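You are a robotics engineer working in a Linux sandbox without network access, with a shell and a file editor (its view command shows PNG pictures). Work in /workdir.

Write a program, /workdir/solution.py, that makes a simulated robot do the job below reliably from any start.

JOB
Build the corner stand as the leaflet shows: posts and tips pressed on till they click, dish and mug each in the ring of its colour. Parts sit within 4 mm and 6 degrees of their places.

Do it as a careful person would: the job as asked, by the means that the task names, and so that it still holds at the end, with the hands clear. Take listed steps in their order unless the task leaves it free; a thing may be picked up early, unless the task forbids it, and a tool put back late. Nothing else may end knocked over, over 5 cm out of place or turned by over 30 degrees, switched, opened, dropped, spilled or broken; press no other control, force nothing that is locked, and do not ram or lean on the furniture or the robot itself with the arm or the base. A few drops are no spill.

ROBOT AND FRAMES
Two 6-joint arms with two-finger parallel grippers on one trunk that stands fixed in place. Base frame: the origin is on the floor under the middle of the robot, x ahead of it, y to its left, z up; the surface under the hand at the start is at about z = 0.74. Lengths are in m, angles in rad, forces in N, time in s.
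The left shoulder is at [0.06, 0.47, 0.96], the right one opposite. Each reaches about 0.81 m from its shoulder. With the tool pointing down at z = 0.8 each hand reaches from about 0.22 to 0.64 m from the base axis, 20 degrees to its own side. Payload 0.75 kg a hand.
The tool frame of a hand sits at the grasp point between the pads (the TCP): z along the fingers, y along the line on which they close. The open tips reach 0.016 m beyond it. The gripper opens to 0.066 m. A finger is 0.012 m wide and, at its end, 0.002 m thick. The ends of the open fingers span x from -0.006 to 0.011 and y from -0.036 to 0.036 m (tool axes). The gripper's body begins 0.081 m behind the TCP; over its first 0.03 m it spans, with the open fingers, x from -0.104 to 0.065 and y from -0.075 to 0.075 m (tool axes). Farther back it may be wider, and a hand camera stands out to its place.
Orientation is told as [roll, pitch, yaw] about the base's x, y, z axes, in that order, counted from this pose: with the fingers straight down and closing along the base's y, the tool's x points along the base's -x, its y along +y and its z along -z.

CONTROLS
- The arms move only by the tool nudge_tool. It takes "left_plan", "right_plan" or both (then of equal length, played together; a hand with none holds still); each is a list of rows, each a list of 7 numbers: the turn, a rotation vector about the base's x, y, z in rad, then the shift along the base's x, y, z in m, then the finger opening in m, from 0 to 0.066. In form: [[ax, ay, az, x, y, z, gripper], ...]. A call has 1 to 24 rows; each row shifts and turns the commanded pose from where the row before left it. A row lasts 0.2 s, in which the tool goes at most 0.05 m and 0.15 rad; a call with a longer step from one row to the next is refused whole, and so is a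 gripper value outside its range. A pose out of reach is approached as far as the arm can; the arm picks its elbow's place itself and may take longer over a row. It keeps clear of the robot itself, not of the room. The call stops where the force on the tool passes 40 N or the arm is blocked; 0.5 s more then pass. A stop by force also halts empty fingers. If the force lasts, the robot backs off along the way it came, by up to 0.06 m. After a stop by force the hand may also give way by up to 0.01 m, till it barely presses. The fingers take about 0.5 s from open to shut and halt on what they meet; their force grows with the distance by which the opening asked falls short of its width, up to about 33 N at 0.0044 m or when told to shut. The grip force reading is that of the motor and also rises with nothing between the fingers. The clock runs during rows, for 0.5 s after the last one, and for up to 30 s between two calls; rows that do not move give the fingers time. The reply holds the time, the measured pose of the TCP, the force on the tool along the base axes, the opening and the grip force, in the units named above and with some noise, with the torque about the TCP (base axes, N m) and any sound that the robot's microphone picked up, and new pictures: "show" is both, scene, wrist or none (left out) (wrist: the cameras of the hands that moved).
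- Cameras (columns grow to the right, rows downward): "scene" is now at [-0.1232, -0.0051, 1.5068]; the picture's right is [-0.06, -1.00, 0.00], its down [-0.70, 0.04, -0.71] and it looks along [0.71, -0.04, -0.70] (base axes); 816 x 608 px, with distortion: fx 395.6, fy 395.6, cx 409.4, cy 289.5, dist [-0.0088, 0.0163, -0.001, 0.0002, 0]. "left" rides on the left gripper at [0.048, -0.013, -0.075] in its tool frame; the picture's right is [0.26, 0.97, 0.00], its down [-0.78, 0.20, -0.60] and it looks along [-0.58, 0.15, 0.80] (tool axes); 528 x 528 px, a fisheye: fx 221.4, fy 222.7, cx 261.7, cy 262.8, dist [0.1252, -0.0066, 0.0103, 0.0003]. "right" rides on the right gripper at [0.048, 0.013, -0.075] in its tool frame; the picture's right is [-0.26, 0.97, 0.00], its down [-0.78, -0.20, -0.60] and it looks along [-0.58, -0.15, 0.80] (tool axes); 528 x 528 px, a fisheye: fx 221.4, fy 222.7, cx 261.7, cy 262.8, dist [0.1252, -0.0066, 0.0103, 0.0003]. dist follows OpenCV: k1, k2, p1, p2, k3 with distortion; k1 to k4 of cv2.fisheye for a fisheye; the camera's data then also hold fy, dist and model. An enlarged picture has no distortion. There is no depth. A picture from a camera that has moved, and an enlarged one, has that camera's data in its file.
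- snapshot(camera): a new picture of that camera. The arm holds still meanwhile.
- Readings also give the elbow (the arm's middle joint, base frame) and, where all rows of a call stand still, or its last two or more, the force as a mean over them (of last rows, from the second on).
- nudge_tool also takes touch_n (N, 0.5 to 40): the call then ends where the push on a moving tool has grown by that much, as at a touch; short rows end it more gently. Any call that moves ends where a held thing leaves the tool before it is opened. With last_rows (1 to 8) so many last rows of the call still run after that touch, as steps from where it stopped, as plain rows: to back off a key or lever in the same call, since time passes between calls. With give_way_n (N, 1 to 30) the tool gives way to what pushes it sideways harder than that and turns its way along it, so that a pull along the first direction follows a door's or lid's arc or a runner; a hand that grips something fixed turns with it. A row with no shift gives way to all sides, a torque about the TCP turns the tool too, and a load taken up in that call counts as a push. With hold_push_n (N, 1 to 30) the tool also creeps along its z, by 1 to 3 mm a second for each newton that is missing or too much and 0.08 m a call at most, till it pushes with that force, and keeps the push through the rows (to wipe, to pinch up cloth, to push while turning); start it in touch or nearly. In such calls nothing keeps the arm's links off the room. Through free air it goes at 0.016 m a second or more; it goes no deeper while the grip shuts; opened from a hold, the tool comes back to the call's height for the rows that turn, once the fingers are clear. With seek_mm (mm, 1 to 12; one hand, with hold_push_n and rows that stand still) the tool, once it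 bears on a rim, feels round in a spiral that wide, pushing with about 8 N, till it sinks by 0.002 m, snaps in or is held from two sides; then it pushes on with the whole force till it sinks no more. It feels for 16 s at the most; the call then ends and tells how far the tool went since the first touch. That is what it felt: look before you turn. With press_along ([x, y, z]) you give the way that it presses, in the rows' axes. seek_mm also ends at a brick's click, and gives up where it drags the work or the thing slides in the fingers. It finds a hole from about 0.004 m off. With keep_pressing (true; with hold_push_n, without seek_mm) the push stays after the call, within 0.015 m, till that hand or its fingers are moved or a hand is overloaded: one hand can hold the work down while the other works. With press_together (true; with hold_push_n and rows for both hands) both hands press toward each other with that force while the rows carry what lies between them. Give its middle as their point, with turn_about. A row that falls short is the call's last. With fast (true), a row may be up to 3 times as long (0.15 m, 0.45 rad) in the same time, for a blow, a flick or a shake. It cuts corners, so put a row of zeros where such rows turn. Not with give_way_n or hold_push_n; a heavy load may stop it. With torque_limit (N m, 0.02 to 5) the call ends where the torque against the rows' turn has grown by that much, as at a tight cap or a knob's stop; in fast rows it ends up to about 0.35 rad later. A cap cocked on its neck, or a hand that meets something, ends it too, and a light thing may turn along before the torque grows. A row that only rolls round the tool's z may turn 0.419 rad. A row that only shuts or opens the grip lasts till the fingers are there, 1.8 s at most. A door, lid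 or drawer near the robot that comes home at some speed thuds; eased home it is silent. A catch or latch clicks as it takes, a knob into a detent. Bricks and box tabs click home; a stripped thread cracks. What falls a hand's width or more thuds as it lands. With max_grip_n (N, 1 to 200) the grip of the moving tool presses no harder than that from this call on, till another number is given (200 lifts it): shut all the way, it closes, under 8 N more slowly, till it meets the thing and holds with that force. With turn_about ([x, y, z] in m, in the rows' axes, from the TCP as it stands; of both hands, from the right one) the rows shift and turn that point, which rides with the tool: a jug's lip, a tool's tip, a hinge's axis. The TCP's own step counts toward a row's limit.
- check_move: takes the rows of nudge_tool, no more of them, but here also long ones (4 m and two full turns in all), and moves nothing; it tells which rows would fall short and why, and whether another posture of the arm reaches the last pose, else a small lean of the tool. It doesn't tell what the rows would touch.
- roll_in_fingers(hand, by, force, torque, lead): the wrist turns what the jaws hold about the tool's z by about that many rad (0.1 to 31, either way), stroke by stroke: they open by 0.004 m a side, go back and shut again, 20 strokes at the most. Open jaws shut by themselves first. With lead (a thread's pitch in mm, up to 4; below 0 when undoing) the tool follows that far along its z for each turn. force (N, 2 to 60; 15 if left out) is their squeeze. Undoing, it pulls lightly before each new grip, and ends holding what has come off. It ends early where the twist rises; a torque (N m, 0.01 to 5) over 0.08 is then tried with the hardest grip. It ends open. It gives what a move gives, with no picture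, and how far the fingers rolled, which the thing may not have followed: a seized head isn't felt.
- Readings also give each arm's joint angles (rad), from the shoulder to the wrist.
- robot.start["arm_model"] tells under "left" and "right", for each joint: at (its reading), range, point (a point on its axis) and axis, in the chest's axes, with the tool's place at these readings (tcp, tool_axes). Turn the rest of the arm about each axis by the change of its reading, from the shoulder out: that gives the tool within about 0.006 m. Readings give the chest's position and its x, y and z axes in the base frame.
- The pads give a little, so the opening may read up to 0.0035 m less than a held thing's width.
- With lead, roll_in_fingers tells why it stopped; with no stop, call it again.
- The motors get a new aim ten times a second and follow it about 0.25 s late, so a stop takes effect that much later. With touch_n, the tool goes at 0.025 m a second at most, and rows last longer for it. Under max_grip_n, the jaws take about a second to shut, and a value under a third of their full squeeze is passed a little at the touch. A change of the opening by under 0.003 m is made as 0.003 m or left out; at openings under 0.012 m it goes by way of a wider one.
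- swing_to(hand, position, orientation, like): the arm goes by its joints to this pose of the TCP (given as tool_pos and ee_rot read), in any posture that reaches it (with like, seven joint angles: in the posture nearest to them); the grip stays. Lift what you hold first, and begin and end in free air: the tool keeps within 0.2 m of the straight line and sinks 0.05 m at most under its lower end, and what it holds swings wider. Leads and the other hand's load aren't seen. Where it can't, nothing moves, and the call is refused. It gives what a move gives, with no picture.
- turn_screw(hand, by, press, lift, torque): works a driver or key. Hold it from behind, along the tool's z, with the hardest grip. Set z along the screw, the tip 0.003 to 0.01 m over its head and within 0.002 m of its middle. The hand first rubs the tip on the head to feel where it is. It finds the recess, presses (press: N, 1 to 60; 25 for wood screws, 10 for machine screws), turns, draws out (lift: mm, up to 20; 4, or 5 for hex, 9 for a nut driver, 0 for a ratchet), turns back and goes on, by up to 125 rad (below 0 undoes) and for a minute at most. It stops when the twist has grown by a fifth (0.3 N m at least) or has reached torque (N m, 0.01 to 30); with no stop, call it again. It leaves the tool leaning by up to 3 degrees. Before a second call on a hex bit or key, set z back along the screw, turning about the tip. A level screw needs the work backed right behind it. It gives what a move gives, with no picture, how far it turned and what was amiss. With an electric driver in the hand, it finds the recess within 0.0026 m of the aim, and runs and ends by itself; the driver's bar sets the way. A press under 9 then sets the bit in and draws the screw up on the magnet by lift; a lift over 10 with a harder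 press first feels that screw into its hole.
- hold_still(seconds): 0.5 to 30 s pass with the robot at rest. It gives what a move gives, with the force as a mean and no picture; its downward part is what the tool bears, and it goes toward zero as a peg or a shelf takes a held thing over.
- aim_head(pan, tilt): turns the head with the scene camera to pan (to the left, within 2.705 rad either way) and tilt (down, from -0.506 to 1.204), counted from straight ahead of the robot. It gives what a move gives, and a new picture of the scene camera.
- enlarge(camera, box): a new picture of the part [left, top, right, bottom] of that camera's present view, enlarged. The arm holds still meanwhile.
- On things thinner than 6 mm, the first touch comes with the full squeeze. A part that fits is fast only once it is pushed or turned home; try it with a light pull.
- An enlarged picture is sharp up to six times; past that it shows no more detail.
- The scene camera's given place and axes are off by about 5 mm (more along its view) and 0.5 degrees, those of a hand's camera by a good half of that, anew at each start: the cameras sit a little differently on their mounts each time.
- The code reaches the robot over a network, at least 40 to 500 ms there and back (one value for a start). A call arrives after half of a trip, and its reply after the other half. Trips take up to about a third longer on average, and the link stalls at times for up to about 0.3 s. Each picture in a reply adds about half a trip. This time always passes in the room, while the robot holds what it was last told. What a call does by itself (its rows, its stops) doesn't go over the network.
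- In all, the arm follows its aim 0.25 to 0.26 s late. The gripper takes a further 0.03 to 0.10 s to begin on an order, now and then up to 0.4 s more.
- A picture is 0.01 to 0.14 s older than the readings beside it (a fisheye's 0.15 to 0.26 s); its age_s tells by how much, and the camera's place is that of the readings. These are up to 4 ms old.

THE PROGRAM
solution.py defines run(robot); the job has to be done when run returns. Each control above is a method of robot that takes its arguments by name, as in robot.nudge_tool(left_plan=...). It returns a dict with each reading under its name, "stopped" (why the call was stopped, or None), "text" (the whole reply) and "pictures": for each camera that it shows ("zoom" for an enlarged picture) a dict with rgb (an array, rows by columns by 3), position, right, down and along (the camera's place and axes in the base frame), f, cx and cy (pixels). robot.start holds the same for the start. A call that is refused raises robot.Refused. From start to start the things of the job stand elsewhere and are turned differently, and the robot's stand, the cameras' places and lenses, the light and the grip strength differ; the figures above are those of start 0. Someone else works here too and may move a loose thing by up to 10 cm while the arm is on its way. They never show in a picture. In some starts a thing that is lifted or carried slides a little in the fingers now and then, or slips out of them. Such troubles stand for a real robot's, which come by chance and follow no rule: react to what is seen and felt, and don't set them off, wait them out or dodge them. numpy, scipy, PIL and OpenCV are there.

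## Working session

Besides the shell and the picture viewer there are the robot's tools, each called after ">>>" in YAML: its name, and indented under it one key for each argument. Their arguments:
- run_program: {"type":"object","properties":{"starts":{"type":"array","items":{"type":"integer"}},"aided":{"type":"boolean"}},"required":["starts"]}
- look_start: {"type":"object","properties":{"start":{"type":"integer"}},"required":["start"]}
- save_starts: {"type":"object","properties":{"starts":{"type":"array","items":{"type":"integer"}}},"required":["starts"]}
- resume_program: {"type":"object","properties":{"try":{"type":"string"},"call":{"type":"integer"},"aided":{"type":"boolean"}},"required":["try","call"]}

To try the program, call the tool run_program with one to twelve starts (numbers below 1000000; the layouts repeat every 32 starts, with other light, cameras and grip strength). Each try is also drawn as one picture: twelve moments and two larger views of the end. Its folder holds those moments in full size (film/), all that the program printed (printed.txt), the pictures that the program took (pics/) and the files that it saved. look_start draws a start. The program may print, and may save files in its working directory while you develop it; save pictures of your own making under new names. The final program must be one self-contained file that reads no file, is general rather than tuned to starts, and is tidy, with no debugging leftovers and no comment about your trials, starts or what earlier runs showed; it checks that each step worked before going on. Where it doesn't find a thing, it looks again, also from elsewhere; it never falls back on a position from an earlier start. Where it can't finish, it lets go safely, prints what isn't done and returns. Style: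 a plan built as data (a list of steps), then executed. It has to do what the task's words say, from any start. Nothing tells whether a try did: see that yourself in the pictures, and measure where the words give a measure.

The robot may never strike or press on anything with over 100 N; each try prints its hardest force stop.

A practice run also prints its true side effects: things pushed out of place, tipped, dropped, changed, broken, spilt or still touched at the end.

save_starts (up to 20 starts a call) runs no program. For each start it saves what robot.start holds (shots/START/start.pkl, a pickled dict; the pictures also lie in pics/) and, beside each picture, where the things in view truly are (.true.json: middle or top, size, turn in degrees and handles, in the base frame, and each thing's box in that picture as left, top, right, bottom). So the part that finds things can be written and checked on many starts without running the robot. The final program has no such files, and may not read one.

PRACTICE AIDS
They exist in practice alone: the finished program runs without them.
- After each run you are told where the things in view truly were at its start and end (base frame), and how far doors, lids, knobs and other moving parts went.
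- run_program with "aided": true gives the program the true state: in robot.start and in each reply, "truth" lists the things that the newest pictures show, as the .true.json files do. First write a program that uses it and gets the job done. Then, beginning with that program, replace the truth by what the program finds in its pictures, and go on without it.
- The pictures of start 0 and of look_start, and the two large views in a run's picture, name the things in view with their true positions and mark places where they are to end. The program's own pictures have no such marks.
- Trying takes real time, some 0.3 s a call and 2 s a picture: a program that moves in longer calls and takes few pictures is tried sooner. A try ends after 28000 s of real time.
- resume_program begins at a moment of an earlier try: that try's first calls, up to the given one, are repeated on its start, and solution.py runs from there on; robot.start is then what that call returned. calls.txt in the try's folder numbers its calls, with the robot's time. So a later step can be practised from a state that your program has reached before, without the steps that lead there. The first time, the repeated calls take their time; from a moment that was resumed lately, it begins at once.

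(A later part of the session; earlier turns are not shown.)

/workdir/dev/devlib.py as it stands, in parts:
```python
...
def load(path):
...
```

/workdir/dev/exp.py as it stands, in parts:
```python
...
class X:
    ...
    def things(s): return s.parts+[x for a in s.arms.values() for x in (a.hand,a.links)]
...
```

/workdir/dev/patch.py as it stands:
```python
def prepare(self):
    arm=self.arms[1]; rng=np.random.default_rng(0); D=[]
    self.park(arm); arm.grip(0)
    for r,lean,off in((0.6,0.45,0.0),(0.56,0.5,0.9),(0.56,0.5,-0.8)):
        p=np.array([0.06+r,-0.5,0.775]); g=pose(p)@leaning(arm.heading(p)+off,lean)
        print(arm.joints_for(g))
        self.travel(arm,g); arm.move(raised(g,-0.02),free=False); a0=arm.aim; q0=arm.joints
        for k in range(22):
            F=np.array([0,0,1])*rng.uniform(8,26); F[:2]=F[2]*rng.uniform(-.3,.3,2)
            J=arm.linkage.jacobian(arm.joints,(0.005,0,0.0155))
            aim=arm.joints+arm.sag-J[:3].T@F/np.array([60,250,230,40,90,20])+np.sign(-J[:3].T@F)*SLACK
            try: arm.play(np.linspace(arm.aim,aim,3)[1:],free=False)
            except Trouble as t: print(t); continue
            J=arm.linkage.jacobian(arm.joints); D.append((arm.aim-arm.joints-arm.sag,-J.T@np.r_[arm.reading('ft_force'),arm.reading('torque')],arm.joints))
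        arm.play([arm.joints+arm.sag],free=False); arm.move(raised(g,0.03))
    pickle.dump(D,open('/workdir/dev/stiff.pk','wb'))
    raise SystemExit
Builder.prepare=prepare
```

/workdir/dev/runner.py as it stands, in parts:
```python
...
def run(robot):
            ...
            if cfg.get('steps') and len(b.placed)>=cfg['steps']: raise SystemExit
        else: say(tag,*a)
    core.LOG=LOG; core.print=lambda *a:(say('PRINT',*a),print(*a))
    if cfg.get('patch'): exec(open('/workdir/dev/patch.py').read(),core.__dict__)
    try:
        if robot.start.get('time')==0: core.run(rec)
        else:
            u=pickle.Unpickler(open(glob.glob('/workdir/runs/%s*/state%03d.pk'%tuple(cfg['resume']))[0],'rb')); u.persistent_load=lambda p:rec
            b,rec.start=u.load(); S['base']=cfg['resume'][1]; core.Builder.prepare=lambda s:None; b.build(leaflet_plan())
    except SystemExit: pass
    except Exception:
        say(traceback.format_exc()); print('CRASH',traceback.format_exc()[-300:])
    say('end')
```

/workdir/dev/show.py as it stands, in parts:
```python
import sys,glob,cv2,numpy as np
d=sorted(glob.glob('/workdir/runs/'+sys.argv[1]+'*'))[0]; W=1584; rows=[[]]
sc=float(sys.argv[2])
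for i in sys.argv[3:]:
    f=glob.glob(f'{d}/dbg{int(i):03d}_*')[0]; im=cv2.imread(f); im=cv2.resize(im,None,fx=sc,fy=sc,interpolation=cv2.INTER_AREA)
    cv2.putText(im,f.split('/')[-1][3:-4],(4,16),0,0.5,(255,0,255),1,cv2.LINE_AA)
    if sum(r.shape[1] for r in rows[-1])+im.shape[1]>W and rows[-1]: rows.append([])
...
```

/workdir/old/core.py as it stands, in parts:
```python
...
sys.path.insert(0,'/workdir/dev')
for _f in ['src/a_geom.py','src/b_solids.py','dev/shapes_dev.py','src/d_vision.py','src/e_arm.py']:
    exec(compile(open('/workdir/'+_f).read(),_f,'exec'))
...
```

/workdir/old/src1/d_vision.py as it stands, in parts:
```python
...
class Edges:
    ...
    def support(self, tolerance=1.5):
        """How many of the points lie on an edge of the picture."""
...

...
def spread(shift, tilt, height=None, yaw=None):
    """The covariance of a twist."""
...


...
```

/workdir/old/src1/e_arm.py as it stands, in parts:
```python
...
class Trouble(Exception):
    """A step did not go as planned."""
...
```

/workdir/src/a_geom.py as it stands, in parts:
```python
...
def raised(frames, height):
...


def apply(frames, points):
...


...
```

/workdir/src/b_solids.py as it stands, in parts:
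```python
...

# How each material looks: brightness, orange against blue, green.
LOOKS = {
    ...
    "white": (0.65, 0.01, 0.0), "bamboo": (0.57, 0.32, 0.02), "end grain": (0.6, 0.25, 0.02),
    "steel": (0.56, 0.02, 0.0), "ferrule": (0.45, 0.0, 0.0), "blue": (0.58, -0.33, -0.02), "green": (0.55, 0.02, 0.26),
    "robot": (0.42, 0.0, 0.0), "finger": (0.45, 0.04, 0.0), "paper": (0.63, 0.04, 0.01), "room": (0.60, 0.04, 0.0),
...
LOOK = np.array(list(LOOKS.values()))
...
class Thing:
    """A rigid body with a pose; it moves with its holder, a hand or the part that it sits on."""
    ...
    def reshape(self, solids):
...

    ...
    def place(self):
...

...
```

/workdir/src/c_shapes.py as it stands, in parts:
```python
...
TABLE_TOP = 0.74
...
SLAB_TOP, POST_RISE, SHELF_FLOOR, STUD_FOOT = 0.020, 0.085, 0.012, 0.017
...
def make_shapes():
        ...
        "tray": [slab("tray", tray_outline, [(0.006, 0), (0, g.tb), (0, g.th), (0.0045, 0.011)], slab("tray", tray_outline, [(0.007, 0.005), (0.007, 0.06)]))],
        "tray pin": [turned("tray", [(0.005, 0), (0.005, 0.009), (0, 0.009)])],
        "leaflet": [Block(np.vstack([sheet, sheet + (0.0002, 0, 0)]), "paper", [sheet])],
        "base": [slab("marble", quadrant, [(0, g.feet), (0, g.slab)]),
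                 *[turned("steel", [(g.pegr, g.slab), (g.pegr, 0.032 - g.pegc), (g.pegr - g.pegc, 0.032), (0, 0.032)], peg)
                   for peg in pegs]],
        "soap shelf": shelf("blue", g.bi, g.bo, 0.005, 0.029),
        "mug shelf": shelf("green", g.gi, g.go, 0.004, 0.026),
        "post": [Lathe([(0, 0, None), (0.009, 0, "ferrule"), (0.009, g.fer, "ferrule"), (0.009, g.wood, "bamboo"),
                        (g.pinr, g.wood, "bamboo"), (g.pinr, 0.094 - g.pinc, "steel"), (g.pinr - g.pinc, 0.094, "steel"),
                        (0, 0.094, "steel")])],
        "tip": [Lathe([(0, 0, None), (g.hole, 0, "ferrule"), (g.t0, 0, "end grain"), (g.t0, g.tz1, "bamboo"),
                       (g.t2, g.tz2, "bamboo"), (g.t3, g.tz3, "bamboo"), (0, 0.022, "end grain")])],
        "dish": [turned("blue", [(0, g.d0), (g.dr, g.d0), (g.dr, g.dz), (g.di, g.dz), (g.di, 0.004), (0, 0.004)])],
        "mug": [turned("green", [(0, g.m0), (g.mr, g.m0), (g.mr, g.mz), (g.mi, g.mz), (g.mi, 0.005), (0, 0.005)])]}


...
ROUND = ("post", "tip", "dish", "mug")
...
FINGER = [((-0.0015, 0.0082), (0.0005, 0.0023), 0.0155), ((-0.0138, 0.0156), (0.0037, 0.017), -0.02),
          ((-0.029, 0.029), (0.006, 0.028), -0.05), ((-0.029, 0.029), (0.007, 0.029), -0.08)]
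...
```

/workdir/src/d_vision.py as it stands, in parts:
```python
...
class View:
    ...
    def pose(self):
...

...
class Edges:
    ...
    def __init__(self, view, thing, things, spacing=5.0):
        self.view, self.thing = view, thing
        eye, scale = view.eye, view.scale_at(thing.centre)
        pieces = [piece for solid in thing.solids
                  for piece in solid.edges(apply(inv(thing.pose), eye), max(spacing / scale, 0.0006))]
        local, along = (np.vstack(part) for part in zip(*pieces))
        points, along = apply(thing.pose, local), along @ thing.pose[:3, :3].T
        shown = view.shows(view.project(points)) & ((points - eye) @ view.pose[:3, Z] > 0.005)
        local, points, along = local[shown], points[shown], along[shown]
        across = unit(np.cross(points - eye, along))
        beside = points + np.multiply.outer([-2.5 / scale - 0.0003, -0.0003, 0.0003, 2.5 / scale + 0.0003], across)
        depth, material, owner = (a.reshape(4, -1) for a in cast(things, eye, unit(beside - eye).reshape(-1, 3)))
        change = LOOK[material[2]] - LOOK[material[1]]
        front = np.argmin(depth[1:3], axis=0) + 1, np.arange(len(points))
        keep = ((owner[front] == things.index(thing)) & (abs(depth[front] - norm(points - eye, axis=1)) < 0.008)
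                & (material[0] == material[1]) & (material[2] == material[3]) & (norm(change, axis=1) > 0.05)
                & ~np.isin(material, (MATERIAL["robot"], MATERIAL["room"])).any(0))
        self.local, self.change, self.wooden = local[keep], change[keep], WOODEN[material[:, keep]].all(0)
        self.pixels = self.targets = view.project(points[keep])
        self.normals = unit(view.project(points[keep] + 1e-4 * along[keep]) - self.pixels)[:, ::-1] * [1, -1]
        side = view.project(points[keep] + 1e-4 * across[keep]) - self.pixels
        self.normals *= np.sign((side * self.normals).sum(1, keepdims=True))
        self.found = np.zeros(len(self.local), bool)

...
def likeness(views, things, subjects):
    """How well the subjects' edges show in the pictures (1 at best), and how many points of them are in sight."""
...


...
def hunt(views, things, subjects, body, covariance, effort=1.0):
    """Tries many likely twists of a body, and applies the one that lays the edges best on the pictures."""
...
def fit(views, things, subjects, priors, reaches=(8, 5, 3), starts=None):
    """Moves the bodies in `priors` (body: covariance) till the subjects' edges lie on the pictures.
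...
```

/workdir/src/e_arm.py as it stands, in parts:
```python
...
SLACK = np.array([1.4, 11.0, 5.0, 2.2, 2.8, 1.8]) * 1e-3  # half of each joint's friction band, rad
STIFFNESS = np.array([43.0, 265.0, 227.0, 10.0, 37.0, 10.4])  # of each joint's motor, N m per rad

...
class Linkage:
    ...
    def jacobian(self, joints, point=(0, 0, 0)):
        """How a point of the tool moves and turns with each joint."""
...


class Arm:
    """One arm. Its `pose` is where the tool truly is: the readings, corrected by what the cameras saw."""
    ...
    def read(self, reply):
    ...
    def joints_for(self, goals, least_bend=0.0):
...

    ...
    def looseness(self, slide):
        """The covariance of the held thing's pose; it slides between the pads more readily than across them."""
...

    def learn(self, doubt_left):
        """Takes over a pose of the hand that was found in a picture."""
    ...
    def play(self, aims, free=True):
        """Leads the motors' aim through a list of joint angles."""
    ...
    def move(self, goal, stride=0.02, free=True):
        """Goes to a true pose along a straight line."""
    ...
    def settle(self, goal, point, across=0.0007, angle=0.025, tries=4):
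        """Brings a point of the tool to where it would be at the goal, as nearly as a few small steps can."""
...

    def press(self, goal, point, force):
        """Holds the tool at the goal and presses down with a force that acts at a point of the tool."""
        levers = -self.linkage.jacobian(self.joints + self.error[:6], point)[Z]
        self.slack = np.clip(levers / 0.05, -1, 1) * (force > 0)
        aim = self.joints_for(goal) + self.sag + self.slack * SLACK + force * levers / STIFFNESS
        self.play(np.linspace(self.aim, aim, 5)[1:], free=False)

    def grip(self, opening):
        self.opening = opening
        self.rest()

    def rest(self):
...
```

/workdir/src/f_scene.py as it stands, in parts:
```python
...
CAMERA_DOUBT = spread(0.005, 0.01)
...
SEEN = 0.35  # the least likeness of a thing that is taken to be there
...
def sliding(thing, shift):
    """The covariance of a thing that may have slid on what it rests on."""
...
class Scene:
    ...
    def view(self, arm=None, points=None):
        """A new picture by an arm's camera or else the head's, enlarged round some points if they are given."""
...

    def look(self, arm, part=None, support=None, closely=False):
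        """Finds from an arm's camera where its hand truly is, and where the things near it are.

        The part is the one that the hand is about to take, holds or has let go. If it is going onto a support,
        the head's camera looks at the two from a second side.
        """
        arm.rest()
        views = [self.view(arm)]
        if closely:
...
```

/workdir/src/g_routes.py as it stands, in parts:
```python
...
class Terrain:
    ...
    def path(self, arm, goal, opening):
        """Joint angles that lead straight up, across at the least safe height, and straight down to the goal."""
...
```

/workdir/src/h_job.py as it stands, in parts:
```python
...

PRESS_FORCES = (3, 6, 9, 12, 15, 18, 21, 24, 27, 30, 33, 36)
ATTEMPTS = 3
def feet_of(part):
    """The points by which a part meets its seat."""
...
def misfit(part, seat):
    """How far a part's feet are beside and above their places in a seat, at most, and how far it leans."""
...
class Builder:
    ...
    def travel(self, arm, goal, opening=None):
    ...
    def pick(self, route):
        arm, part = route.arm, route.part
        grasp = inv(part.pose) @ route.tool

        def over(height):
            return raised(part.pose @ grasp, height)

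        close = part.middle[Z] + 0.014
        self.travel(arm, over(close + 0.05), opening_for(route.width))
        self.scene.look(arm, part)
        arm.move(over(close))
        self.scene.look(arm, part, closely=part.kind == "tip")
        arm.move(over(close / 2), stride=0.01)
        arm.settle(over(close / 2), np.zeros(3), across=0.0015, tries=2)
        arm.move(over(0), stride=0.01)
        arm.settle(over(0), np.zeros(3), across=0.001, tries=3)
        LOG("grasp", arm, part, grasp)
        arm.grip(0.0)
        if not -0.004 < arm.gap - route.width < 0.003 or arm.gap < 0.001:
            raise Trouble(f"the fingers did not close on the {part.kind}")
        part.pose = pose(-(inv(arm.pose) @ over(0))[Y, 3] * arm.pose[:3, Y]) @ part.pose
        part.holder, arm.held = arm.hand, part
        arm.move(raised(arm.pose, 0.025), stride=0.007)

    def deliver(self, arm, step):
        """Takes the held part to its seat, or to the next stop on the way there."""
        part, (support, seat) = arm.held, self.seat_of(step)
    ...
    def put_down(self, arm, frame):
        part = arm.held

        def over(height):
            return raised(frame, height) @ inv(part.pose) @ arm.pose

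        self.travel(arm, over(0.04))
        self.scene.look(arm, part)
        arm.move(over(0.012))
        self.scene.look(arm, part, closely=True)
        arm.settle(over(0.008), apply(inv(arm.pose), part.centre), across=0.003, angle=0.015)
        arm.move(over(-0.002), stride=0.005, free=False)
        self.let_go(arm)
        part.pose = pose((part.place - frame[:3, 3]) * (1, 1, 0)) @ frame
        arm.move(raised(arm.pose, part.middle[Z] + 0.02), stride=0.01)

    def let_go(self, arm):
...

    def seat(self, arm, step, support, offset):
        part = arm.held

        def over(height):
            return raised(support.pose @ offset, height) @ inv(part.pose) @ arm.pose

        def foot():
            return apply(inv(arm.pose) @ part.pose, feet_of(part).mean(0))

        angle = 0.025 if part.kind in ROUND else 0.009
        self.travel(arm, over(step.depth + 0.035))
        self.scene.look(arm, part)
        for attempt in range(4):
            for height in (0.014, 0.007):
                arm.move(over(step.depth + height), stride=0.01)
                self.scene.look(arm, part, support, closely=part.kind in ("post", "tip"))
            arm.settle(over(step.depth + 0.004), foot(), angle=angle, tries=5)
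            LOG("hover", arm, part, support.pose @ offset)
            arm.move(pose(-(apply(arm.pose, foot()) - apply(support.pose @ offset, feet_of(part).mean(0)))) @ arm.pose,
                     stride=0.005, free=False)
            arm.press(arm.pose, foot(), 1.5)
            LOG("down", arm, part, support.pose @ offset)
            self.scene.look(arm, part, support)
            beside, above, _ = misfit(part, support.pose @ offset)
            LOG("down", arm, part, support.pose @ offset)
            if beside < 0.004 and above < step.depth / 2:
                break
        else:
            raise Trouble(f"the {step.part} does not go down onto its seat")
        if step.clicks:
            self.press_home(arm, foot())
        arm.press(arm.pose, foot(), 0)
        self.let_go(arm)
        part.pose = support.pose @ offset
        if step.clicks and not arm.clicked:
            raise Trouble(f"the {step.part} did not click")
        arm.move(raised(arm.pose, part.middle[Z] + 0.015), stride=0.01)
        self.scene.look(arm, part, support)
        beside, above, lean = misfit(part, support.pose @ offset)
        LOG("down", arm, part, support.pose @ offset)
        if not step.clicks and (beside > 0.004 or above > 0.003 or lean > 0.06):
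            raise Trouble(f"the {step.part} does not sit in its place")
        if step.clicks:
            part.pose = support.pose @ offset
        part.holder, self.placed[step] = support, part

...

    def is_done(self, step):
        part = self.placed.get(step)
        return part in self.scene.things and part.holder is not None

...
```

View /workdir/pics/t.png

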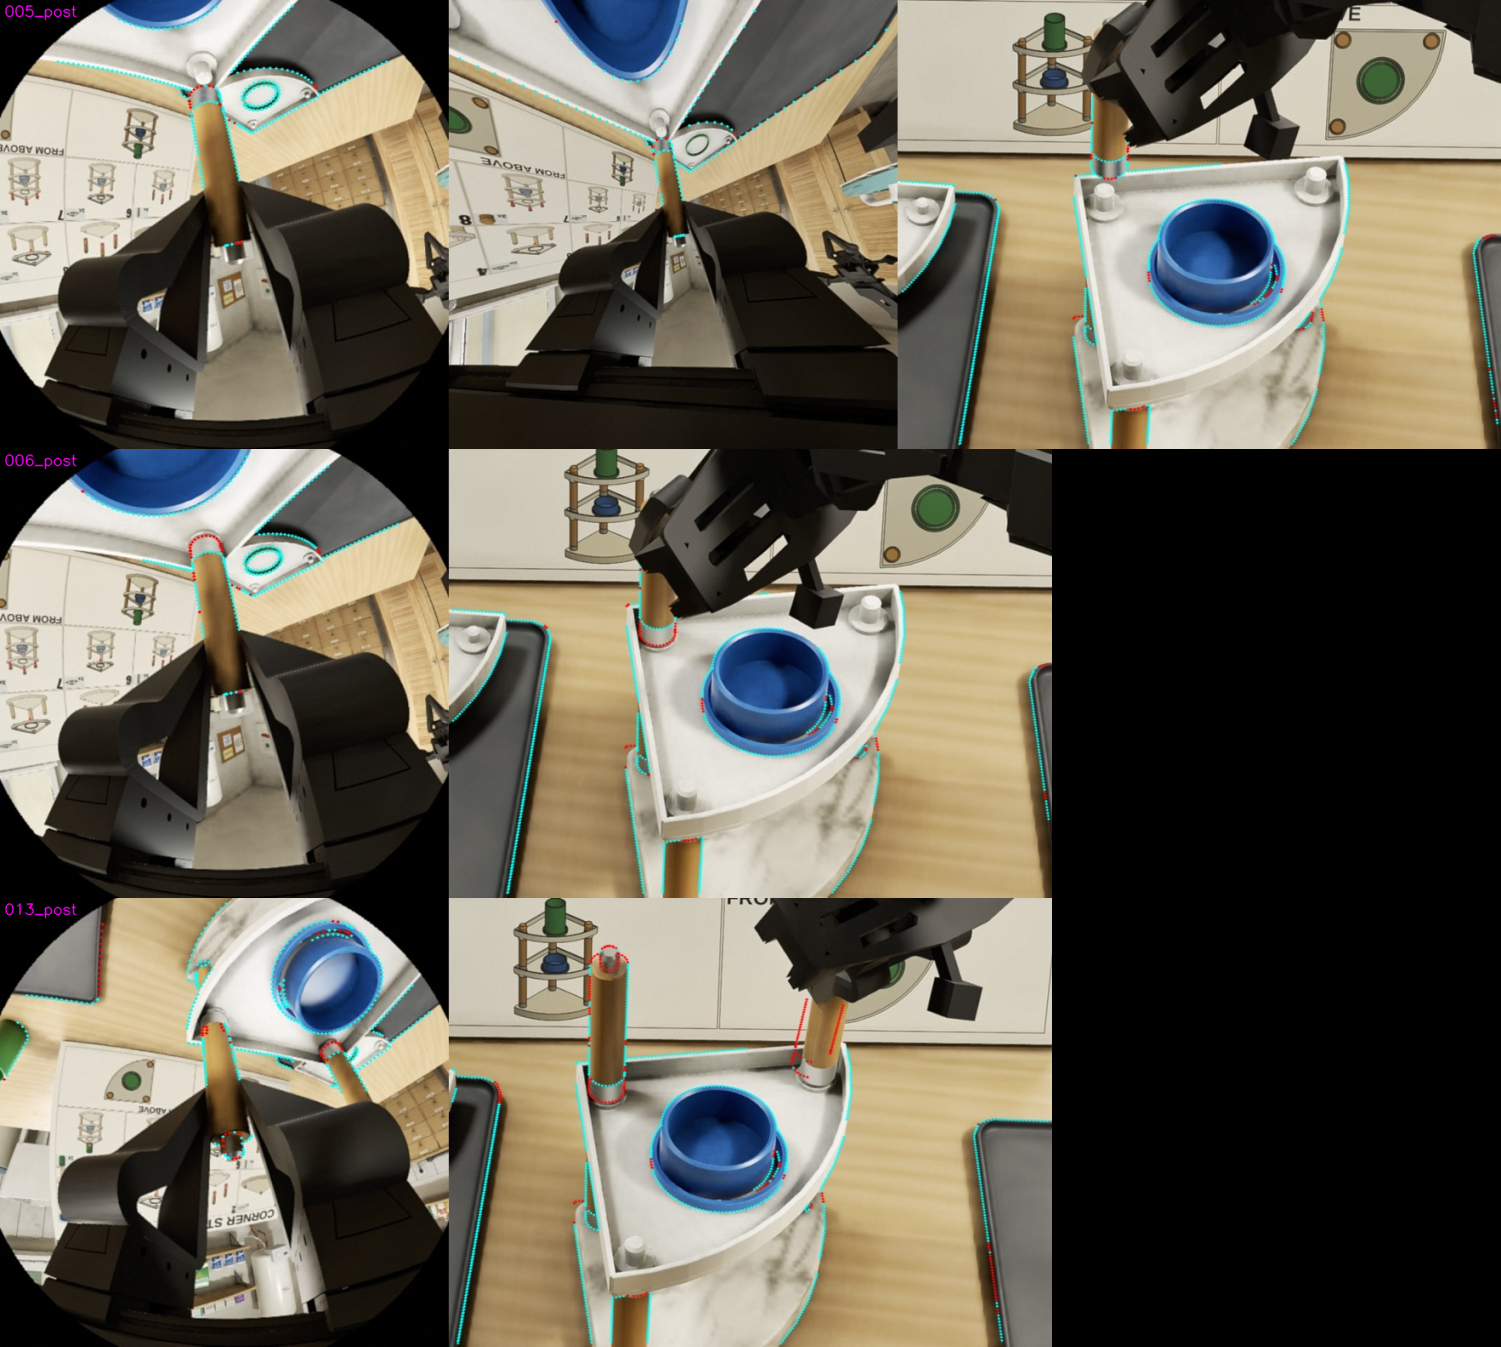

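```bash
cd /workdir && python3 - <<'EOF'
import re
def sub(path, a, b, cnt=1):
    s=open(path).read(); assert a in s, (path,a); open(path,'w').write(s.replace(a,b) if cnt==0 else s.replace(a,b,cnt))
sub('src/e_arm.py','[43.0, 265.0, 227.0, 10.0, 37.0, 10.4]','[76.0, 295.0, 295.0, 62.0, 125.0, 10.0]')
s=open('src/e_arm.py').read()
a=s.index('    def press(self'); b=s.index('    def grip(self')
s=s[:a]+'''    def press(self, goal, point, forces):
        """Presses down at a point of the tool with one force after the other, and keeps the tool straight over the goal.

        It ends early at a click, or where the tool sinks away.
        """
        def held():
            return self.joints_for(raised(goal, self.pose[2, 3] - goal[2, 3]))

        start, trim = self.pose, np.zeros(6)
        for force in forces:
            levers = -self.linkage.jacobian(self.joints + self.error[:6], point)[Z]
            self.slack = np.clip(levers / 0.05, -1, 1) * (force > 0)
            aim = held() + self.sag + self.slack * SLACK + trim + force * levers / STIFFNESS
            self.play(np.linspace(self.aim, aim, 4)[1:], free=False)
            LOG("press", self, force, goal)
            if self.clicked or self.pose[2, 3] < start[2, 3] - 0.005:
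                return
            trim += 0.5 * (held() - self.joints)

'''+s[b:]
open('src/e_arm.py','w').write(s)
sub('src/b_solids.py','"steel": (0.56, 0.02, 0.0), "ferrule": (0.45, 0.0, 0.0), "blue"','"steel": (np.nan, 0.02, 0.0), "hole": (0.45, 0.0, 0.0), "blue"')
sub('src/b_solids.py','# How each material looks: brightness, orange against blue, green.','# How each material looks: brightness (steel has none of its own), orange against blue, green.')
sub('src/c_shapes.py','(0.009, 0, "ferrule"), (0.009, g.fer, "ferrule")','(0.009, 0, "steel"), (0.009, g.fer, "steel")')
sub('src/c_shapes.py','(g.hole, 0, "ferrule")','(g.hole, 0, "hole")')
sub('src/d_vision.py','change = LOOK[material[2]] - LOOK[material[1]]','change = np.nan_to_num(LOOK[material[2]] - LOOK[material[1]])')
s=open('src/f_scene.py').read()
a=s.index('    def look(self')
s=s[:a]+'''    def look(self, arm, part=None, support=None):
        """Finds from an arm's camera where its hand truly is, and where the things near it are.

        The part is the one that the hand is about to take, holds or has let go. In the hand or on its support,
        the head's camera looks at it from a second side.
        """
        arm.rest()
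        views = [self.view(arm)]
        landmarks = [thing for thing in self.landmarks() if norm(thing.centre - views[0].eye) < 0.35 + thing.size]
        starts = {body: body.pose for body in (self.head, *self.bodies)}
        priors = {arm.hand: arm.doubt(), **{thing: sliding(thing, 0.0015) for thing in landmarks if not thing.holder}}
        hunt(views, self.bodies, landmarks, arm.hand, 2 * arm.doubt())
        if part and (support or part.in_hand):
            shown = [part, support] if support else [part]
            views.append(self.view(None, np.vstack([thing.centre + thing.size * CUBE / 2 for thing in shown])))
            priors[self.head] = CAMERA_DOUBT / 10
            if support and support.holder:
                priors[support] = spread(0.0005, 0.004)
            fit(views, self.bodies, [thing for thing in landmarks if thing is not part], priors, (6,), starts)
        subjects = landmarks + [part] * (part not in (None, *landmarks))
        if part:
            doubt = arm.looseness(0.003) if part.in_hand else spread(0.002, 0.03) if support else sliding(part, 0.004)
            expected, before = part.pose, likeness(views, self.bodies, [part])[0]
            hunt(views, self.bodies, [part], part, doubt)
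            if part.in_hand and likeness(views, self.bodies, [part])[0] < before + 0.15:
                part.pose, doubt = expected, arm.looseness(0.001)
            priors[part] = doubt
        doubts = fit(views, self.bodies, subjects, priors, starts={arm.hand: starts[arm.hand]})
        qualities = likeness(views, self.bodies, landmarks)[0], likeness(views, self.bodies, [part])[0] if part else 1
        LOG("look", self, arm, part, views, subjects, starts, qualities)
        if min(qualities) < SEEN:
            for body, frame in starts.items():
                body.pose = frame
            raise Trouble(f"the {arm.name} camera does not show the {part.kind if part else 'things'} where expected")
        arm.learn(doubts[arm.hand] + spread(0.0004, 0.002))
        return views
'''
open('src/f_scene.py','w').write(s)

s=open('src/h_job.py').read()
s=s.replace('self.scene.look(arm, part, closely=part.kind == "tip")','self.scene.look(arm, part)').replace('self.scene.look(arm, part, closely=True)','self.scene.look(arm, part)')
s=s.replace('PRESS_FORCES = (3, 6, 9, 12, 15, 18, 21, 24, 27, 30, 33, 36)','''GRIPPED_FORCES, TOP_FORCES = np.arange(3, 19, 2.5), np.arange(4, 37, 4.0)
SHOULDERS = {"post": POST_RISE, "tip": 0.021}  # the heights at which the fingertips can press on them from above''')
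s=s.replace('''        part.holder, arm.held = arm.hand, part
        arm.move(raised(arm.pose, 0.025), stride=0.007)
''','''        part.holder, arm.held = arm.hand, part
        if part.kind == "post" and part.pose[2, 2] > 0.9 and part.place[Z] < TABLE_TOP + 0.01:
            self.scene.things.append(Thing("tray pin", pose(part.place)))
        arm.move(raised(arm.pose, 0.025), stride=0.007)
''')
a=s.index('    def seat(self'); b=s.index('    def is_done')
s=s[:a]+'''    def seat(self, arm, step, support, offset):
        """Puts the held part on its seat, which lies at an offset in the support's frame."""
        part = arm.held

        def over(height):
            return raised(support.pose @ offset, height) @ inv(part.pose) @ arm.pose

        def foot():
            return apply(inv(arm.pose) @ part.pose, feet_of(part).mean(0))

        self.travel(arm, over(step.depth + 0.035))
        self.scene.look(arm, part, support)
        for attempt in range(4):
            for height in (0.014, 0.007):
                arm.move(over(step.depth + height), stride=0.01)
                self.scene.look(arm, part, support)
            arm.settle(over(step.depth + 0.004), foot(), angle=0.025 if part.kind in ROUND else 0.009, tries=5)
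            LOG("hover", arm, part, support.pose @ offset)
            arm.move(pose(apply(over(0), foot()) - apply(arm.pose, foot())) @ arm.pose, stride=0.005, free=False)
            arm.press(arm.pose, foot(), [1.5])
            self.scene.look(arm, part, support)
            beside, above, _ = misfit(part, support.pose @ offset)
            LOG("down", arm, part, support.pose @ offset)
            if beside < 0.004 and above < step.depth / 2:
                break
        else:
            raise Trouble(f"the {step.part} does not go down onto its seat")
        if step.clicks and not arm.clicked:
            arm.press(pose(apply(arm.pose, foot()) - apply(over(0), foot())) @ over(0), foot(), GRIPPED_FORCES)
        arm.press(arm.pose, foot(), [0])
        self.let_go(arm)
        part.pose = support.pose @ offset
        arm.move(raised(arm.pose, max(part.middle[Z], 0.02) + 0.015), stride=0.01)
        if step.clicks:
            self.press_home(arm, part, support, offset)
        else:
            self.scene.look(arm, part, support)
            beside, above, lean = misfit(part, support.pose @ offset)
            LOG("down", arm, part, support.pose @ offset)
            if beside > 0.004 or above > 0.003 or lean > 0.06:
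                raise Trouble(f"the {step.part} does not sit in its place")
        part.holder, self.placed[step] = support, part

    def press_home(self, arm, part, support, offset):
        """Presses on a part from above with the fingertips, unless it has clicked already."""
        axes = arm.pose[:3, :3]
        corner = min(((x, 0, FINGER[0][2]) for x in FINGER[0][0]), key=lambda point: (axes @ point)[Z])

        def over(frame, height):
            return pose(apply(frame, (SHOULDERS[part.kind] + height) * UP) - axes @ corner, axes)

        for attempt in range(3):
            if arm.clicked:
                part.pose = support.pose @ offset
                return
            arm.move(over(part.pose, 0.014))
            self.scene.look(arm, part, support)
            LOG("down", arm, part, support.pose @ offset)
            if misfit(part, support.pose @ offset)[0] > 0.004:
                break
            arm.opening = 0.02 if part.kind == "post" else 0.006
            arm.move(over(part.pose, 0.004), stride=0.005)
            arm.settle(over(part.pose, 0.003), corner, across=0.001)
            arm.grip(0.006)
            arm.move(over(support.pose @ offset, 0), stride=0.005, free=False)
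            arm.press(over(support.pose @ offset, 0), corner, TOP_FORCES)
            arm.press(arm.pose, corner, [0])
            arm.grip(0.03)
            arm.move(raised(arm.pose, 0.025), stride=0.01)
        if not arm.clicked:
            raise Trouble(f"the {part.kind} did not click")
        part.pose = support.pose @ offset

'''+s[b:]
open('src/h_job.py','w').write(s)
EOF
echo '{"resume":["018",272]}' > dev/cfg.json
```

```text
(no output)
```

```bash
cd /workdir && python3 - <<'EOF'
s=open('dev/runner.py').read()
s=s.replace("b,rec.start=u.load();","b,rec.start=u.load(); [t.reshape(SHAPES[t.kind]) for t in b.scene.things];")
open('dev/runner.py','w').write(s)
EOF
python3 -c "
import sys; sys.path.insert(0,'dev'); import runner"
```

```text
(no output)
```

>>> resume_program:
  try: "018_start0"
  call: 272
  aided: true

```text
start 0: the program ran to its end; ended at 959 s after 379 calls; force stops 0; side effects: cc mug is still touched; picture: runs/022_start0/film.png
truly, at the start (base frame, m): marble stand base middle [0.444, -0.011, 0.756], turned -78.0 degrees; soap shelf middle [0.342, 0.22, 0.759], turned -90.0 degrees; mug shelf middle [0.512, 0.22, 0.758], turned -90.0 degrees; round soap dish middle [0.545, -0.211, 0.757], turned -87.0 degrees; tooth mug middle [0.668, -0.289, 0.777], turned -143.0 degrees; bamboo post middle [0.462, -0.203, 0.792], turned -87.0 degrees; bamboo post middle [0.465, -0.258, 0.792], turned -87.0 degrees; bamboo post middle [0.467, -0.313, 0.792], turned -87.0 degrees; bamboo post middle [0.397, -0.206, 0.792], turned -87.0 degrees; bamboo post middle [0.4, -0.261, 0.792], turned -87.0 degrees; bamboo post middle [0.403, -0.316, 0.792], turned -87.0 degrees; post tip middle [0.283, -0.27, 0.756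], turned -163.0 degrees; post tip middle [0.359, -0.204, 0.756], turned 147.0 degrees; post tip middle [0.364, -0.324, 0.756], turned 146.0 degrees; black shelf tray middle [0.427, 0.22, 0.745], turned -90.0 degrees; black post tray middle [0.43, -0.26, 0.747], turned -87.0 degrees
truly, at the end (base frame, m): marble stand base middle [0.443, -0.011, 0.756], turned -78.0 degrees; soap shelf middle [0.443, -0.011, 0.86], turned -78.0 degrees; mug shelf middle [0.442, -0.01, 0.96], turned -78.0 degrees; round soap dish middle [0.448, -0.002, 0.871], turned -84.0 degrees; tooth mug middle [0.287, -0.529, 1.028], turned -152.0 degrees; bamboo post middle [0.486, 0.055, 0.807], turned 27.0 degrees; bamboo post middle [0.38, 0.032, 0.807], turned -21.0 degrees; bamboo post middle [0.486, 0.056, 0.909], turned 64.0 degrees; bamboo post middle [0.379, 0.033, 0.909], turned -119.0 degrees; bamboo post middle [0.509, -0.051, 0.909], turned -169.0 degrees; post tip middle [0.379, 0.034, 0.975], turned 70.0 degrees; post tip middle [0.508, -0.051, 0.976], turned 34.0 degrees; post tip middle [0.485, 0.056, 0.976], turned 52.0 degrees; black post tray middle [0.429, -0.26, 0.747], turned -87.0 degrees
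mug on the mug shelf: the right camera does not show the mug where expected
mug on the mug shelf: the right camera does not show the mug where expected
mug on the mug shelf: the right camera does not show the mug where expected
```

```bash
cd /workdir && ls runs | tail -3 && grep -v "look#" runs/022_start0/dev.log | cut -c1-150 | awk '/ press /{p=$0; next} {if(p!="")print p; p=""; print}' | head -120
```

```text
020_start0
021_start0
022_start0
272    1 ROUTE post on the soap shelf right cost 0.8 lean 0.50 w18 [ 0.402 -0.323  0.745] [ 0.19 -0.91  1.67  0.53  1.08 -2.24]
280   14   grasp miss [ 0.5 -0.4  0.2  0.2 -0.   0.2]
282   18  deliver seat [ 0.507 -0.061  0.863] gap 16.4 [ 0.75 -0.75  0.94 -0.01  0.9  -0.01]
298   50   hover [-0.6 -0.1 14.2 -0.   0.2 -0. ] F [-3.2 -3.5 -1.3]
300   54   press 1.5 [-0.3  0.  -1.  -0.2  0.2  0. ] F [0.2 0.8 1.1]
303   59   down [ 0.7  0.1  1.5  0.2  0.3 -0.1] F [ 0.  -0.2  0.7]
311   78   press 0 [ 0.3  0.6  1.8 -0.   0.1  0.1] F [-2.5 -1.3  0.1]
317   86   down [ 0.8  0.3 -0.8  0.  -1.1  0.8] F [5.4 4.9 0.6]
325  102   press 16.0 [ 0.2  0.6 -0.6 -0.   0.2 -0. ] F [-0.7 -0.3 15.4]
326  104    heard snap
327  106   press 0 [-0.1  2.2  4.7  0.2 -0.2  0.3] F [-1.2  0.5 -1.6]
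329  109 ROUTE post on the soap shelf right cost 0.6 lean 0.40 w18 [ 0.399 -0.271  0.745] [ 0.37 -1.01  1.81  0.58  0.74 -1.67]
339  123   grasp miss [-0.3  0.  -1.8  0.3 -0.4 -0.2]
341  126  deliver seat [0.378 0.023 0.863] gap 16.4 [ 1.   -0.74  0.9  -0.01  1.03 -0.01]
358  161   hover [ 0.4 -0.6 14.2 -0.5 -0.   0.2] F [ 1.3  1.7 -1.9]
360  165   press 1.5 [-0.4 -0.8 -0.9 -0.   0.  -0. ] F [0.3 0.5 1.5]
363  171   down [-0.1  0.1  3.9 -0.4  0.2  0.2] F [1.4 0.4 0.8]
369  187   press 15.5 [-0.3 -0.8 -4.9 -0.   0.1 -0.1] F [ 2.6  2.8 16.3]
370  190    heard snap
371  192   press 0 [-0.1  0.1  0.2 -0.2 -0.  -0. ] F [-1.1 -1.9 -3.1]
373  195 ROUTE mug shelf on the soap shelf left cost 0.9 lean 0.40 w3 [0.58  0.283 0.745] [-0.46 -0.83  1.67 -0.49  0.5   1.08]
384  216   grasp miss [ 0.5 -0.2  1.5 -0.2 -0.2 -0.1]
386  220  deliver seat [0.495 0.064 0.948] gap 2.3 [-1.   -0.8   0.85  0.09  1.15 -0.14]
404  260   hover [-0.8  0.6 12.2  0.5  0.1  0.2] F [-1.   1.7 -3. ]
406  265   press 1.5 [-1.   0.8 -3.2  0.1  0.3 -0. ] F [-0.2 -0.4  0.7]
409  271   down [-1.9 -0.   1.9  0.4  0.1  0.3] F [ 0.1 -0.1  1.7]
410  277   press 0 [ 0.  -0.3 -0.1  0.1 -0.1 -0.2] F [ 3.  -4.1  1.5]
415  284   down [-0.8 -0.7 -1.4 -0.5  0.8 -0. ] F [-2.5  4.1 -2.3]
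415  286 ROUTE tip on the mug shelf right cost 4.4 lean 1.00 w20 [ 0.363 -0.333  0.745] [ 0.06 -0.55  1.5   0.67  1.48 -2.71]
430  312   grasp miss [ 0.7  0.1 -0.6  0.1 -0.1 -0.2]
432  315  deliver seat [0.482 0.05  0.965] gap 17.5 [ 0.94 -0.77  1.02 -0.47  0.4   0.53]
447  352   hover [ 0.2 -0.5 11.5 -0.2 -0.1  0. ] F [-0.2 -0.4  2.1]
449  359   press 1.5 [ 0.2  0.2 -0.1  0.1 -0.1  0.1] F [-1.9 -1.4  5.3]
452  365   down [ 1.9  1.2  4.2  0.7 -2.1 -1.3] F [-0.4 -0.2  4.4]
456  377   press 10.5 [ 0.   0.6 -2.  -0.3 -0.  -0.2] F [-0.7 -0.8 13.6]
457  379    heard snap
458  382   press 0 [-0.4  0.8  1.2  0.   0.2 -0. ] F [-2.9 -4.8 -0.7]
460  388 ROUTE tip on the mug shelf right cost 0.9 lean 0.60 w20 [ 0.358 -0.216  0.745] [ 0.51 -0.61  1.34  0.42  1.34 -2.56]
469  403   grasp miss [ 0.2 -0.9  1.2 -0.  -0.4 -0.1]
471  406  deliver seat [ 0.506 -0.059  0.967] gap 17.9 [ 0.75 -0.84  0.93 -0.02  0.92 -0.  ]
489  459   hover [-0.2 -1.2 13.6 -0.1  0.  -0.1] F [ 2.7  2.3 -1.2]
491  465   press 1.5 [ 0.  -0.  -0.1  0.   0.  -0. ] F [-1.3 -1.1  3.6]
494  470   down [ 0.6  0.2  4.7  1.3  0.3 -0.3] F [-0.3 -0.8  2.4]
506  509   hover [-0.   0.5 12.7  0.1  0.1  0. ] F [-2.7 -2.3 -1.7]
508  514   press 1.5 [-0.5 -0.4 -0.8 -0.1 -0.2  0. ] F [-0.6 -0.6  5.2]
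511  520   down [ 0.6  0.4  4.4  1.1 -1.  -0.1] F [ 0.4 -1.2  3.6]
517  539   press 15.5 [ 1.  -0.5 -3.2  0.1 -0.2  0.1] F [ 0.4  1.7 20.4]
518  541    heard snap
519  544   press 0 [-0.1 -0.1  0.1 -0.1 -0.  -0. ] F [2.6 2.  0.3]
521  547 ROUTE tip on the mug shelf right cost 1.0 lean 0.50 w20 [ 0.283 -0.28   0.745] [ 0.52 -0.85  1.81  0.36  1.06 -2.69]
531  560   grasp miss [-0.4 -0.  -0.9 -0.   0.   0. ]
533  563  deliver seat [0.375 0.024 0.966] gap 17.5 [ 1.05 -0.81  0.86 -0.18  1.11  0.34]
547  617   hover [ 0.4  0.2 14.5  0.   0.  -0.4] F [-3.6 -4.3 -1.5]
549  625   press 1.5 [-0.6 -0.6 -0.7  0.1  0.2 -0.1] F [-1.3 -3.8  1.5]
552  632   down [ 1.5  0.9  3.6 -0.2 -0.7 -0.2] F [-1.9 -4.8  0.7]
555  646   press 8.0 [ 0.1  0.4 -2.3  0.  -0.  -0. ] F [-0.4 -0.1  7.5]
556  648    heard snap
557  651   press 0 [ 0.3  0.5 -0.2  0.2 -0.1 -0.1] F [-0.9 -1.1 -0.6]
559  656 ROUTE mug on the mug shelf right cost 0.5 lean 0.60 w48 [ 0.669 -0.3    0.74 ] [ 0.38 -0.47  0.94 -0.54  0.67  0.93]
568  668   grasp miss [-0.2  0.  -0.7  0.1  0.1 -0.2]
570  673  deliver seat [ 0.445 -0.013  0.96 ] gap 45.6 [ 0.9  -0.86  0.89 -0.11  0.99  0.18]
586  712   hover [ 0.5 -0.4 10.6  0.3 -0.3 -0.1] F [1.6 1.9 0.7]
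588  717   press 1.5 [ 0.  -0.  -0.1 -0.  -0.   0.1] F [1.1 1.  2.8]
591  725 PRINT mug on the mug shelf: the right camera does not show the mug where expected
597  745 recheck post q0.33 share0.01
597  745 recheck post q0.17 share0.07
597  745 recheck post q0.43 share0.03
597  745 recheck post q0.00 share0.00
597  745 recheck dish q0.34 share0.12
597  745 recheck tip q0.36 share0.96
597  745  deliver seat [ 0.447 -0.011  0.96 ] gap 45.6 [ 0.89 -0.84  0.85 -0.08  1.01  0.17]
613  786   hover [ 0.  -0.4  9.7  0.3 -0.3 -0.1] F [-0.7 -0.6 -2.4]
615  790   press 1.5 [ 0.3  0.2 -0.1  0.1 -0.2 -0. ] F [0.9 1.7 3.3]
618  797 PRINT mug on the mug shelf: the right camera does not show the mug where expected
624  816 recheck post q0.36 share0.01
624  816 recheck post q0.19 share0.07
624  816 recheck post q0.00 share0.00
624  816 recheck dish q0.38 share0.10
624  816 recheck tip q0.38 share0.96
624  816  deliver seat [ 0.447 -0.012  0.961] gap 45.2 [ 0.89 -0.83  0.83 -0.06  1.03  0.16]
640  853   hover [-0.6  0.1 10.  -0.1 -0.2 -0. ] F [4.8 4.9 1.1]
642  859   press 1.5 [-0.3 -0.8  0.2 -0.1  0.1 -0. ] F [-1.2 -1.7  1.3]
645  866 PRINT mug on the mug shelf: the right camera does not show the mug where expected
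651  885 recheck post q0.35 share0.01
651  885 recheck post q0.20 share0.07
651  885 recheck post q0.00 share0.00
651  885 recheck dish q0.34 share0.12
651  885 recheck tip q0.37 share0.96
651  885 end
```

```bash
cd /workdir && grep "look#" runs/022_start0/dev.log | cut -c1-160 | awk 'NR>12' | sed 's/  */ /g'
```

```text
363 171 look#13 q [0.92 0.72] hand [ 0.2 -0. 0. -0. 0.1 0. ] inhand [ 0.1 0.1 0. -0. 0.2 0. ] err [-1.5 -0.2 0.1] tilt 2
379 209 look#14 q [0.95 0.9 ] hand [ 2.2 -0.8 -1.1 0.4 0.3 0. ] part [ 0.1 -1.5 0. ] err [-1.7 1. 0.4] tilt 0
382 213 look#15 q [0.91 0.85] hand [ 0.6 0.2 0.3 -0.2 -0. 0.1] part [0.6 0.3 0. ] err [-0.5 0.6 0.4] tilt 0
391 234 look#16 q [0.88 0.6 ] hand [-0.8 -0.9 -0.8 0.9 0. -0. ] inhand [ 0.3 -0.2 1.1 0.7 -0.3 -0.1] err [-1.7 0.2 2.3] tilt 2
395 243 look#17 q [0.88 0.68] hand [-0.4 0.6 0.3 -0.2 -0.2 0.1] inhand [ 0.3 -0.3 1.1 0.6 -0. -0.2] err [-2.2 0.5 2.1] tilt 1
399 251 look#18 q [0.87 0.72] hand [-0.1 0.1 0.1 -0. -0.1 0.1] inhand [-0.1 -0.2 0.4 0.3 0. 0.1] err [-2.9 0.7 3.4] tilt 0
409 271 look#19 q [0.9 0.75] hand [-0.1 -0. 0.2 0. 0. 0.1] inhand [-0.2 0.2 -1.2 -0.4 -0.2 -0.1] err [-2.2 0.6 3.2] tilt 2
415 284 look#20 q [0.89 0.83] hand [-0.2 -0.1 0.2 -0.1 -0.1 -0.1] part [-0.9 -0.1 -1.4] err [-1.2 0.8 3.1] tilt 0
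422 303 look#21 q [0.81 0.88] hand [0.9 0.9 0.1 0.1 0.1 0.1] part [ 0.4 -0.9 -0. ] err [ 2.5 -2.9 0.5] tilt 0
425 307 look#22 q [0.68 0.8 ] hand [ 0.3 -0. 1.2 -0.2 -0. 0. ] part [-0.7 1. -0. ] err [ 1.8 -3.1 0.5] tilt 0
437 330 look#23 q [0.88 0.71] hand [ 0.3 0.5 -0.8 -0.4 0.1 -0.2] inhand [-2.1 -0.2 1.2 0.3 -3.6 0.3] err [0. 3. 0.4] tilt 1
441 338 look#24 q [0.87 0.78] hand [ 0.2 -0.1 0.2 -0. 0.1 -0.1] inhand [ 0.1 0.1 -0.1 -0. 0.1 0. ] err [0.7 2.1 0.7] tilt 5
445 346 look#25 q [0.88 0.54] hand [-0.1 -0. -0.1 -0.1 0.1 -0.1] inhand [ 0.1 -0. -0.1 0. 0. -0. ] err [0.2 2.2 0.5] tilt 5
452 365 look#26 q [0.83 0.41] hand [ 0.1 -0. -0.4 -0. 0. 0.1] inhand [-0.1 -0.5 0.8 1.9 -1.6 0.3] err [ 0.5 2.2 -0.8] tilt 3
464 396 look#27 q [0.88 0.84] hand [-0.3 -0.6 -0.8 0.2 -0.1 -0.1] part [-0.6 1.9 0. ] err [ 0.8 -0.1 0.5] tilt 0
467 400 look#28 q [0.87 0.8 ] hand [ 0.4 -0.3 0.4 -0.2 0.2 -0. ] part [-0. -0.6 -0. ] err [ 1.5 -1.6 0.4] tilt 0
476 420 look#29 q [0.77 0.89] hand [-1.1 0.4 1. -0.2 -0.2 0.1] inhand [-1.5 -0.5 2.3 2.1 -4.5 0.2] err [-0.8 1.4 1.2] tilt 6
480 431 look#30 q [0.81 0.9 ] hand [-0.4 -0. 0.5 -0.2 -0. 0.1] inhand [ 0. -0.2 -0.2 0.4 0.1 -0.2] err [-1.5 1.7 1.7] tilt 1
484 442 look#31 q [0.8 0.87] hand [-0.1 0.1 0.1 -0.1 -0.1 -0. ] inhand [ 0.2 0.2 -0.2 -0.2 0.2 0.1] err [-1.5 1.8 1.8] tilt 0
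494 470 look#32 q [0.83 0.7 ] hand [-0.4 0.2 -0.1 -0.1 0. -0. ] inhand [-0.4 0.7 0.6 -1.3 -0.1 0.7] err [-1.2 2.1 0.9] tilt 5
498 482 look#33 q [0.8 0.91] hand [-0.1 0. 0.6 0. -0.1 0. ] inhand [-0.1 0. -0.1 -0.5 -0.3 0.4] err [-1.4 2.2 1.2] tilt 4
502 495 look#34 q [0.8 0.88] hand [-0.2 -0.1 -0.1 -0.2 -0.1 -0. ] inhand [ 0.2 0. -0. -0.6 -0.1 0.4] err [-1.4 2. 2.1] tilt 3
511 520 look#35 q [0.83 0.68] hand [-0.1 0.1 0.3 -0.1 -0. 0. ] inhand [-0.5 0. 0.7 -0.3 -1.1 0.2] err [-1.2 2.2 1.2] tilt 4
525 554 look#36 q [0.93 0.82] hand [ 0.8 -0.8 -0.6 -0.1 0.3 -0.1] part [-0.6 -1.1 0. ] err [ 1.3 -0.3 0.5] tilt 0
528 557 look#37 q [0.91 0.79] hand [ 0.2 0.2 -0.4 -0.1 0.1 0.1] part [ 0.6 0.1 -0. ] err [ 1.9 -0.2 0.5] tilt 0
538 580 look#38 q [0.87 0.86] hand [-0.5 0.5 -0.9 -0.5 -0.1 0.3] inhand [-0.5 0.2 1.3 -0.2 -0.8 0.1] err [-1.7 1.7 -0.1] tilt 1
542 594 look#39 q [0.87 0.86] hand [ 0.1 -0.1 -0.1 -0.1 0.1 0. ] inhand [-0.6 -0.1 0.7 0.1 -0.7 -0.1] err [-1.4 2.4 -0.5] tilt 1
546 607 look#40 q [0.87 0.9 ] hand [ 0.1 -0.1 -0.1 0.1 0. 0. ] inhand [-0.1 -0.1 0.4 0.1 0.1 -0.1] err [-0.6 1.8 -0.6] tilt 2
552 632 look#41 q [0.88 0.87] hand [ 0.1 -0.1 0. -0.1 0.1 0. ] inhand [-0.2 -0.4 0.5 0.8 -0. -0.4] err [-0.1 1.8 -0.4] tilt 1
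563 662 look#42 q [0.56 0.55] hand [ 1. -0.7 1.7 -0.2 -0.3 0.1] part [-1.8 3.3 -0. ] err [1.6 2. 0.6] tilt 0
566 665 look#43 q [0.51 0.43] hand [ 0.4 -0.3 0.2 0. 0. -0.1] part [ 1.8 0.1 -0. ] err [3.3 2.1 0.6] tilt 0
575 687 look#44 q [0.78 0.41] hand [-0.7 0.1 -0.7 -0.3 -0.3 -0.1] inhand [-1. -1. -1.4 1.9 -1.1 -0.4] err [-0.8 1.5 1. ] tilt 1
579 696 look#45 q [0.8 0.46] hand [ 0.1 -0.2 0.2 0.1 0.1 0.1] inhand [ 0. -0.1 0.5 0. -0.2 -0. ] err [-0.6 0.9 0.9] tilt 2
583 705 look#46 q [0.8 0.5] hand [-0. -0.1 0.1 -0. 0.1 0. ] inhand [ 0.1 -0.1 -0. 0.2 0.1 -0.1] err [-1.1 0.4 0.8] tilt 2
591 725 look#47 q [0.77 0.27] hand [-0. -0. 0.4 0.1 0. -0. ] inhand [ 0.3 0.1 -0.2 0.5 0.4 -0.2] err [-1.8 0.8 1.4] tilt 1
602 762 look#48 q [0.76 0.42] hand [ 0.9 -0.1 -0. -0.1 -0.3 0. ] inhand [-0.1 0.1 0.1 -0. -0.6 -0. ] err [-1.3 0.4 0.3] tilt 3
606 771 look#49 q [0.81 0.47] hand [-0. -0. -0. -0.1 0. -0. ] inhand [-0.2 -0. 0.2 0.2 -0. -0.1] err [-1.7 1. -0.2] tilt 3
610 779 look#50 q [0.8 0.49] hand [-0.1 -0. 0. 0. 0. 0. ] inhand [ 0. -0.5 0.1 0.5 -0.1 -0.3] err [-1.8 0.2 -0.1] tilt 2
618 797 look#51 q [0.77 0.3 ] hand [-0. -0.1 0.2 0. -0.1 0. ] inhand [ 0.4 0.6 -0.4 0.4 0.7 0.1] err [-2.6 0.6 0.7] tilt 2
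629 831 look#52 q [0.77 0.37] hand [ 1.4 -0.1 0.1 -0.2 -0.2 0. ] inhand [-1.2 -0.1 3.5 -0.1 -5.3 -0.8] err [-1.2 0.2 -0.3] tilt 2
633 839 look#53 q [0.8 0.45] hand [ 0.3 -0.1 -0.4 0. -0.1 0. ] inhand [-0.1 0.3 -0.1 -0.3 0.4 0.2] err [-1.6 0.3 -0.7] tilt 4
637 847 look#54 q [0.8 0.47] hand [-0. -0.1 0. 0. 0. 0.1] inhand [ 0.1 0.2 -0.2 -0.4 0.2 0.1] err [-1.5 0.5 0.1] tilt 4
645 866 look#55 q [0.8 0.26] hand [-0.1 0. -0.3 0. 0. -0. ] inhand [ 0. 0.2 0.1 0. 0.2 -0.1] err [-1.3 0.7 0. ] tilt 4
```

```bash
cd /workdir && python3 dev/show.py 022 0.65 43 46 47 25 26 41
```

```text
(no output)
```

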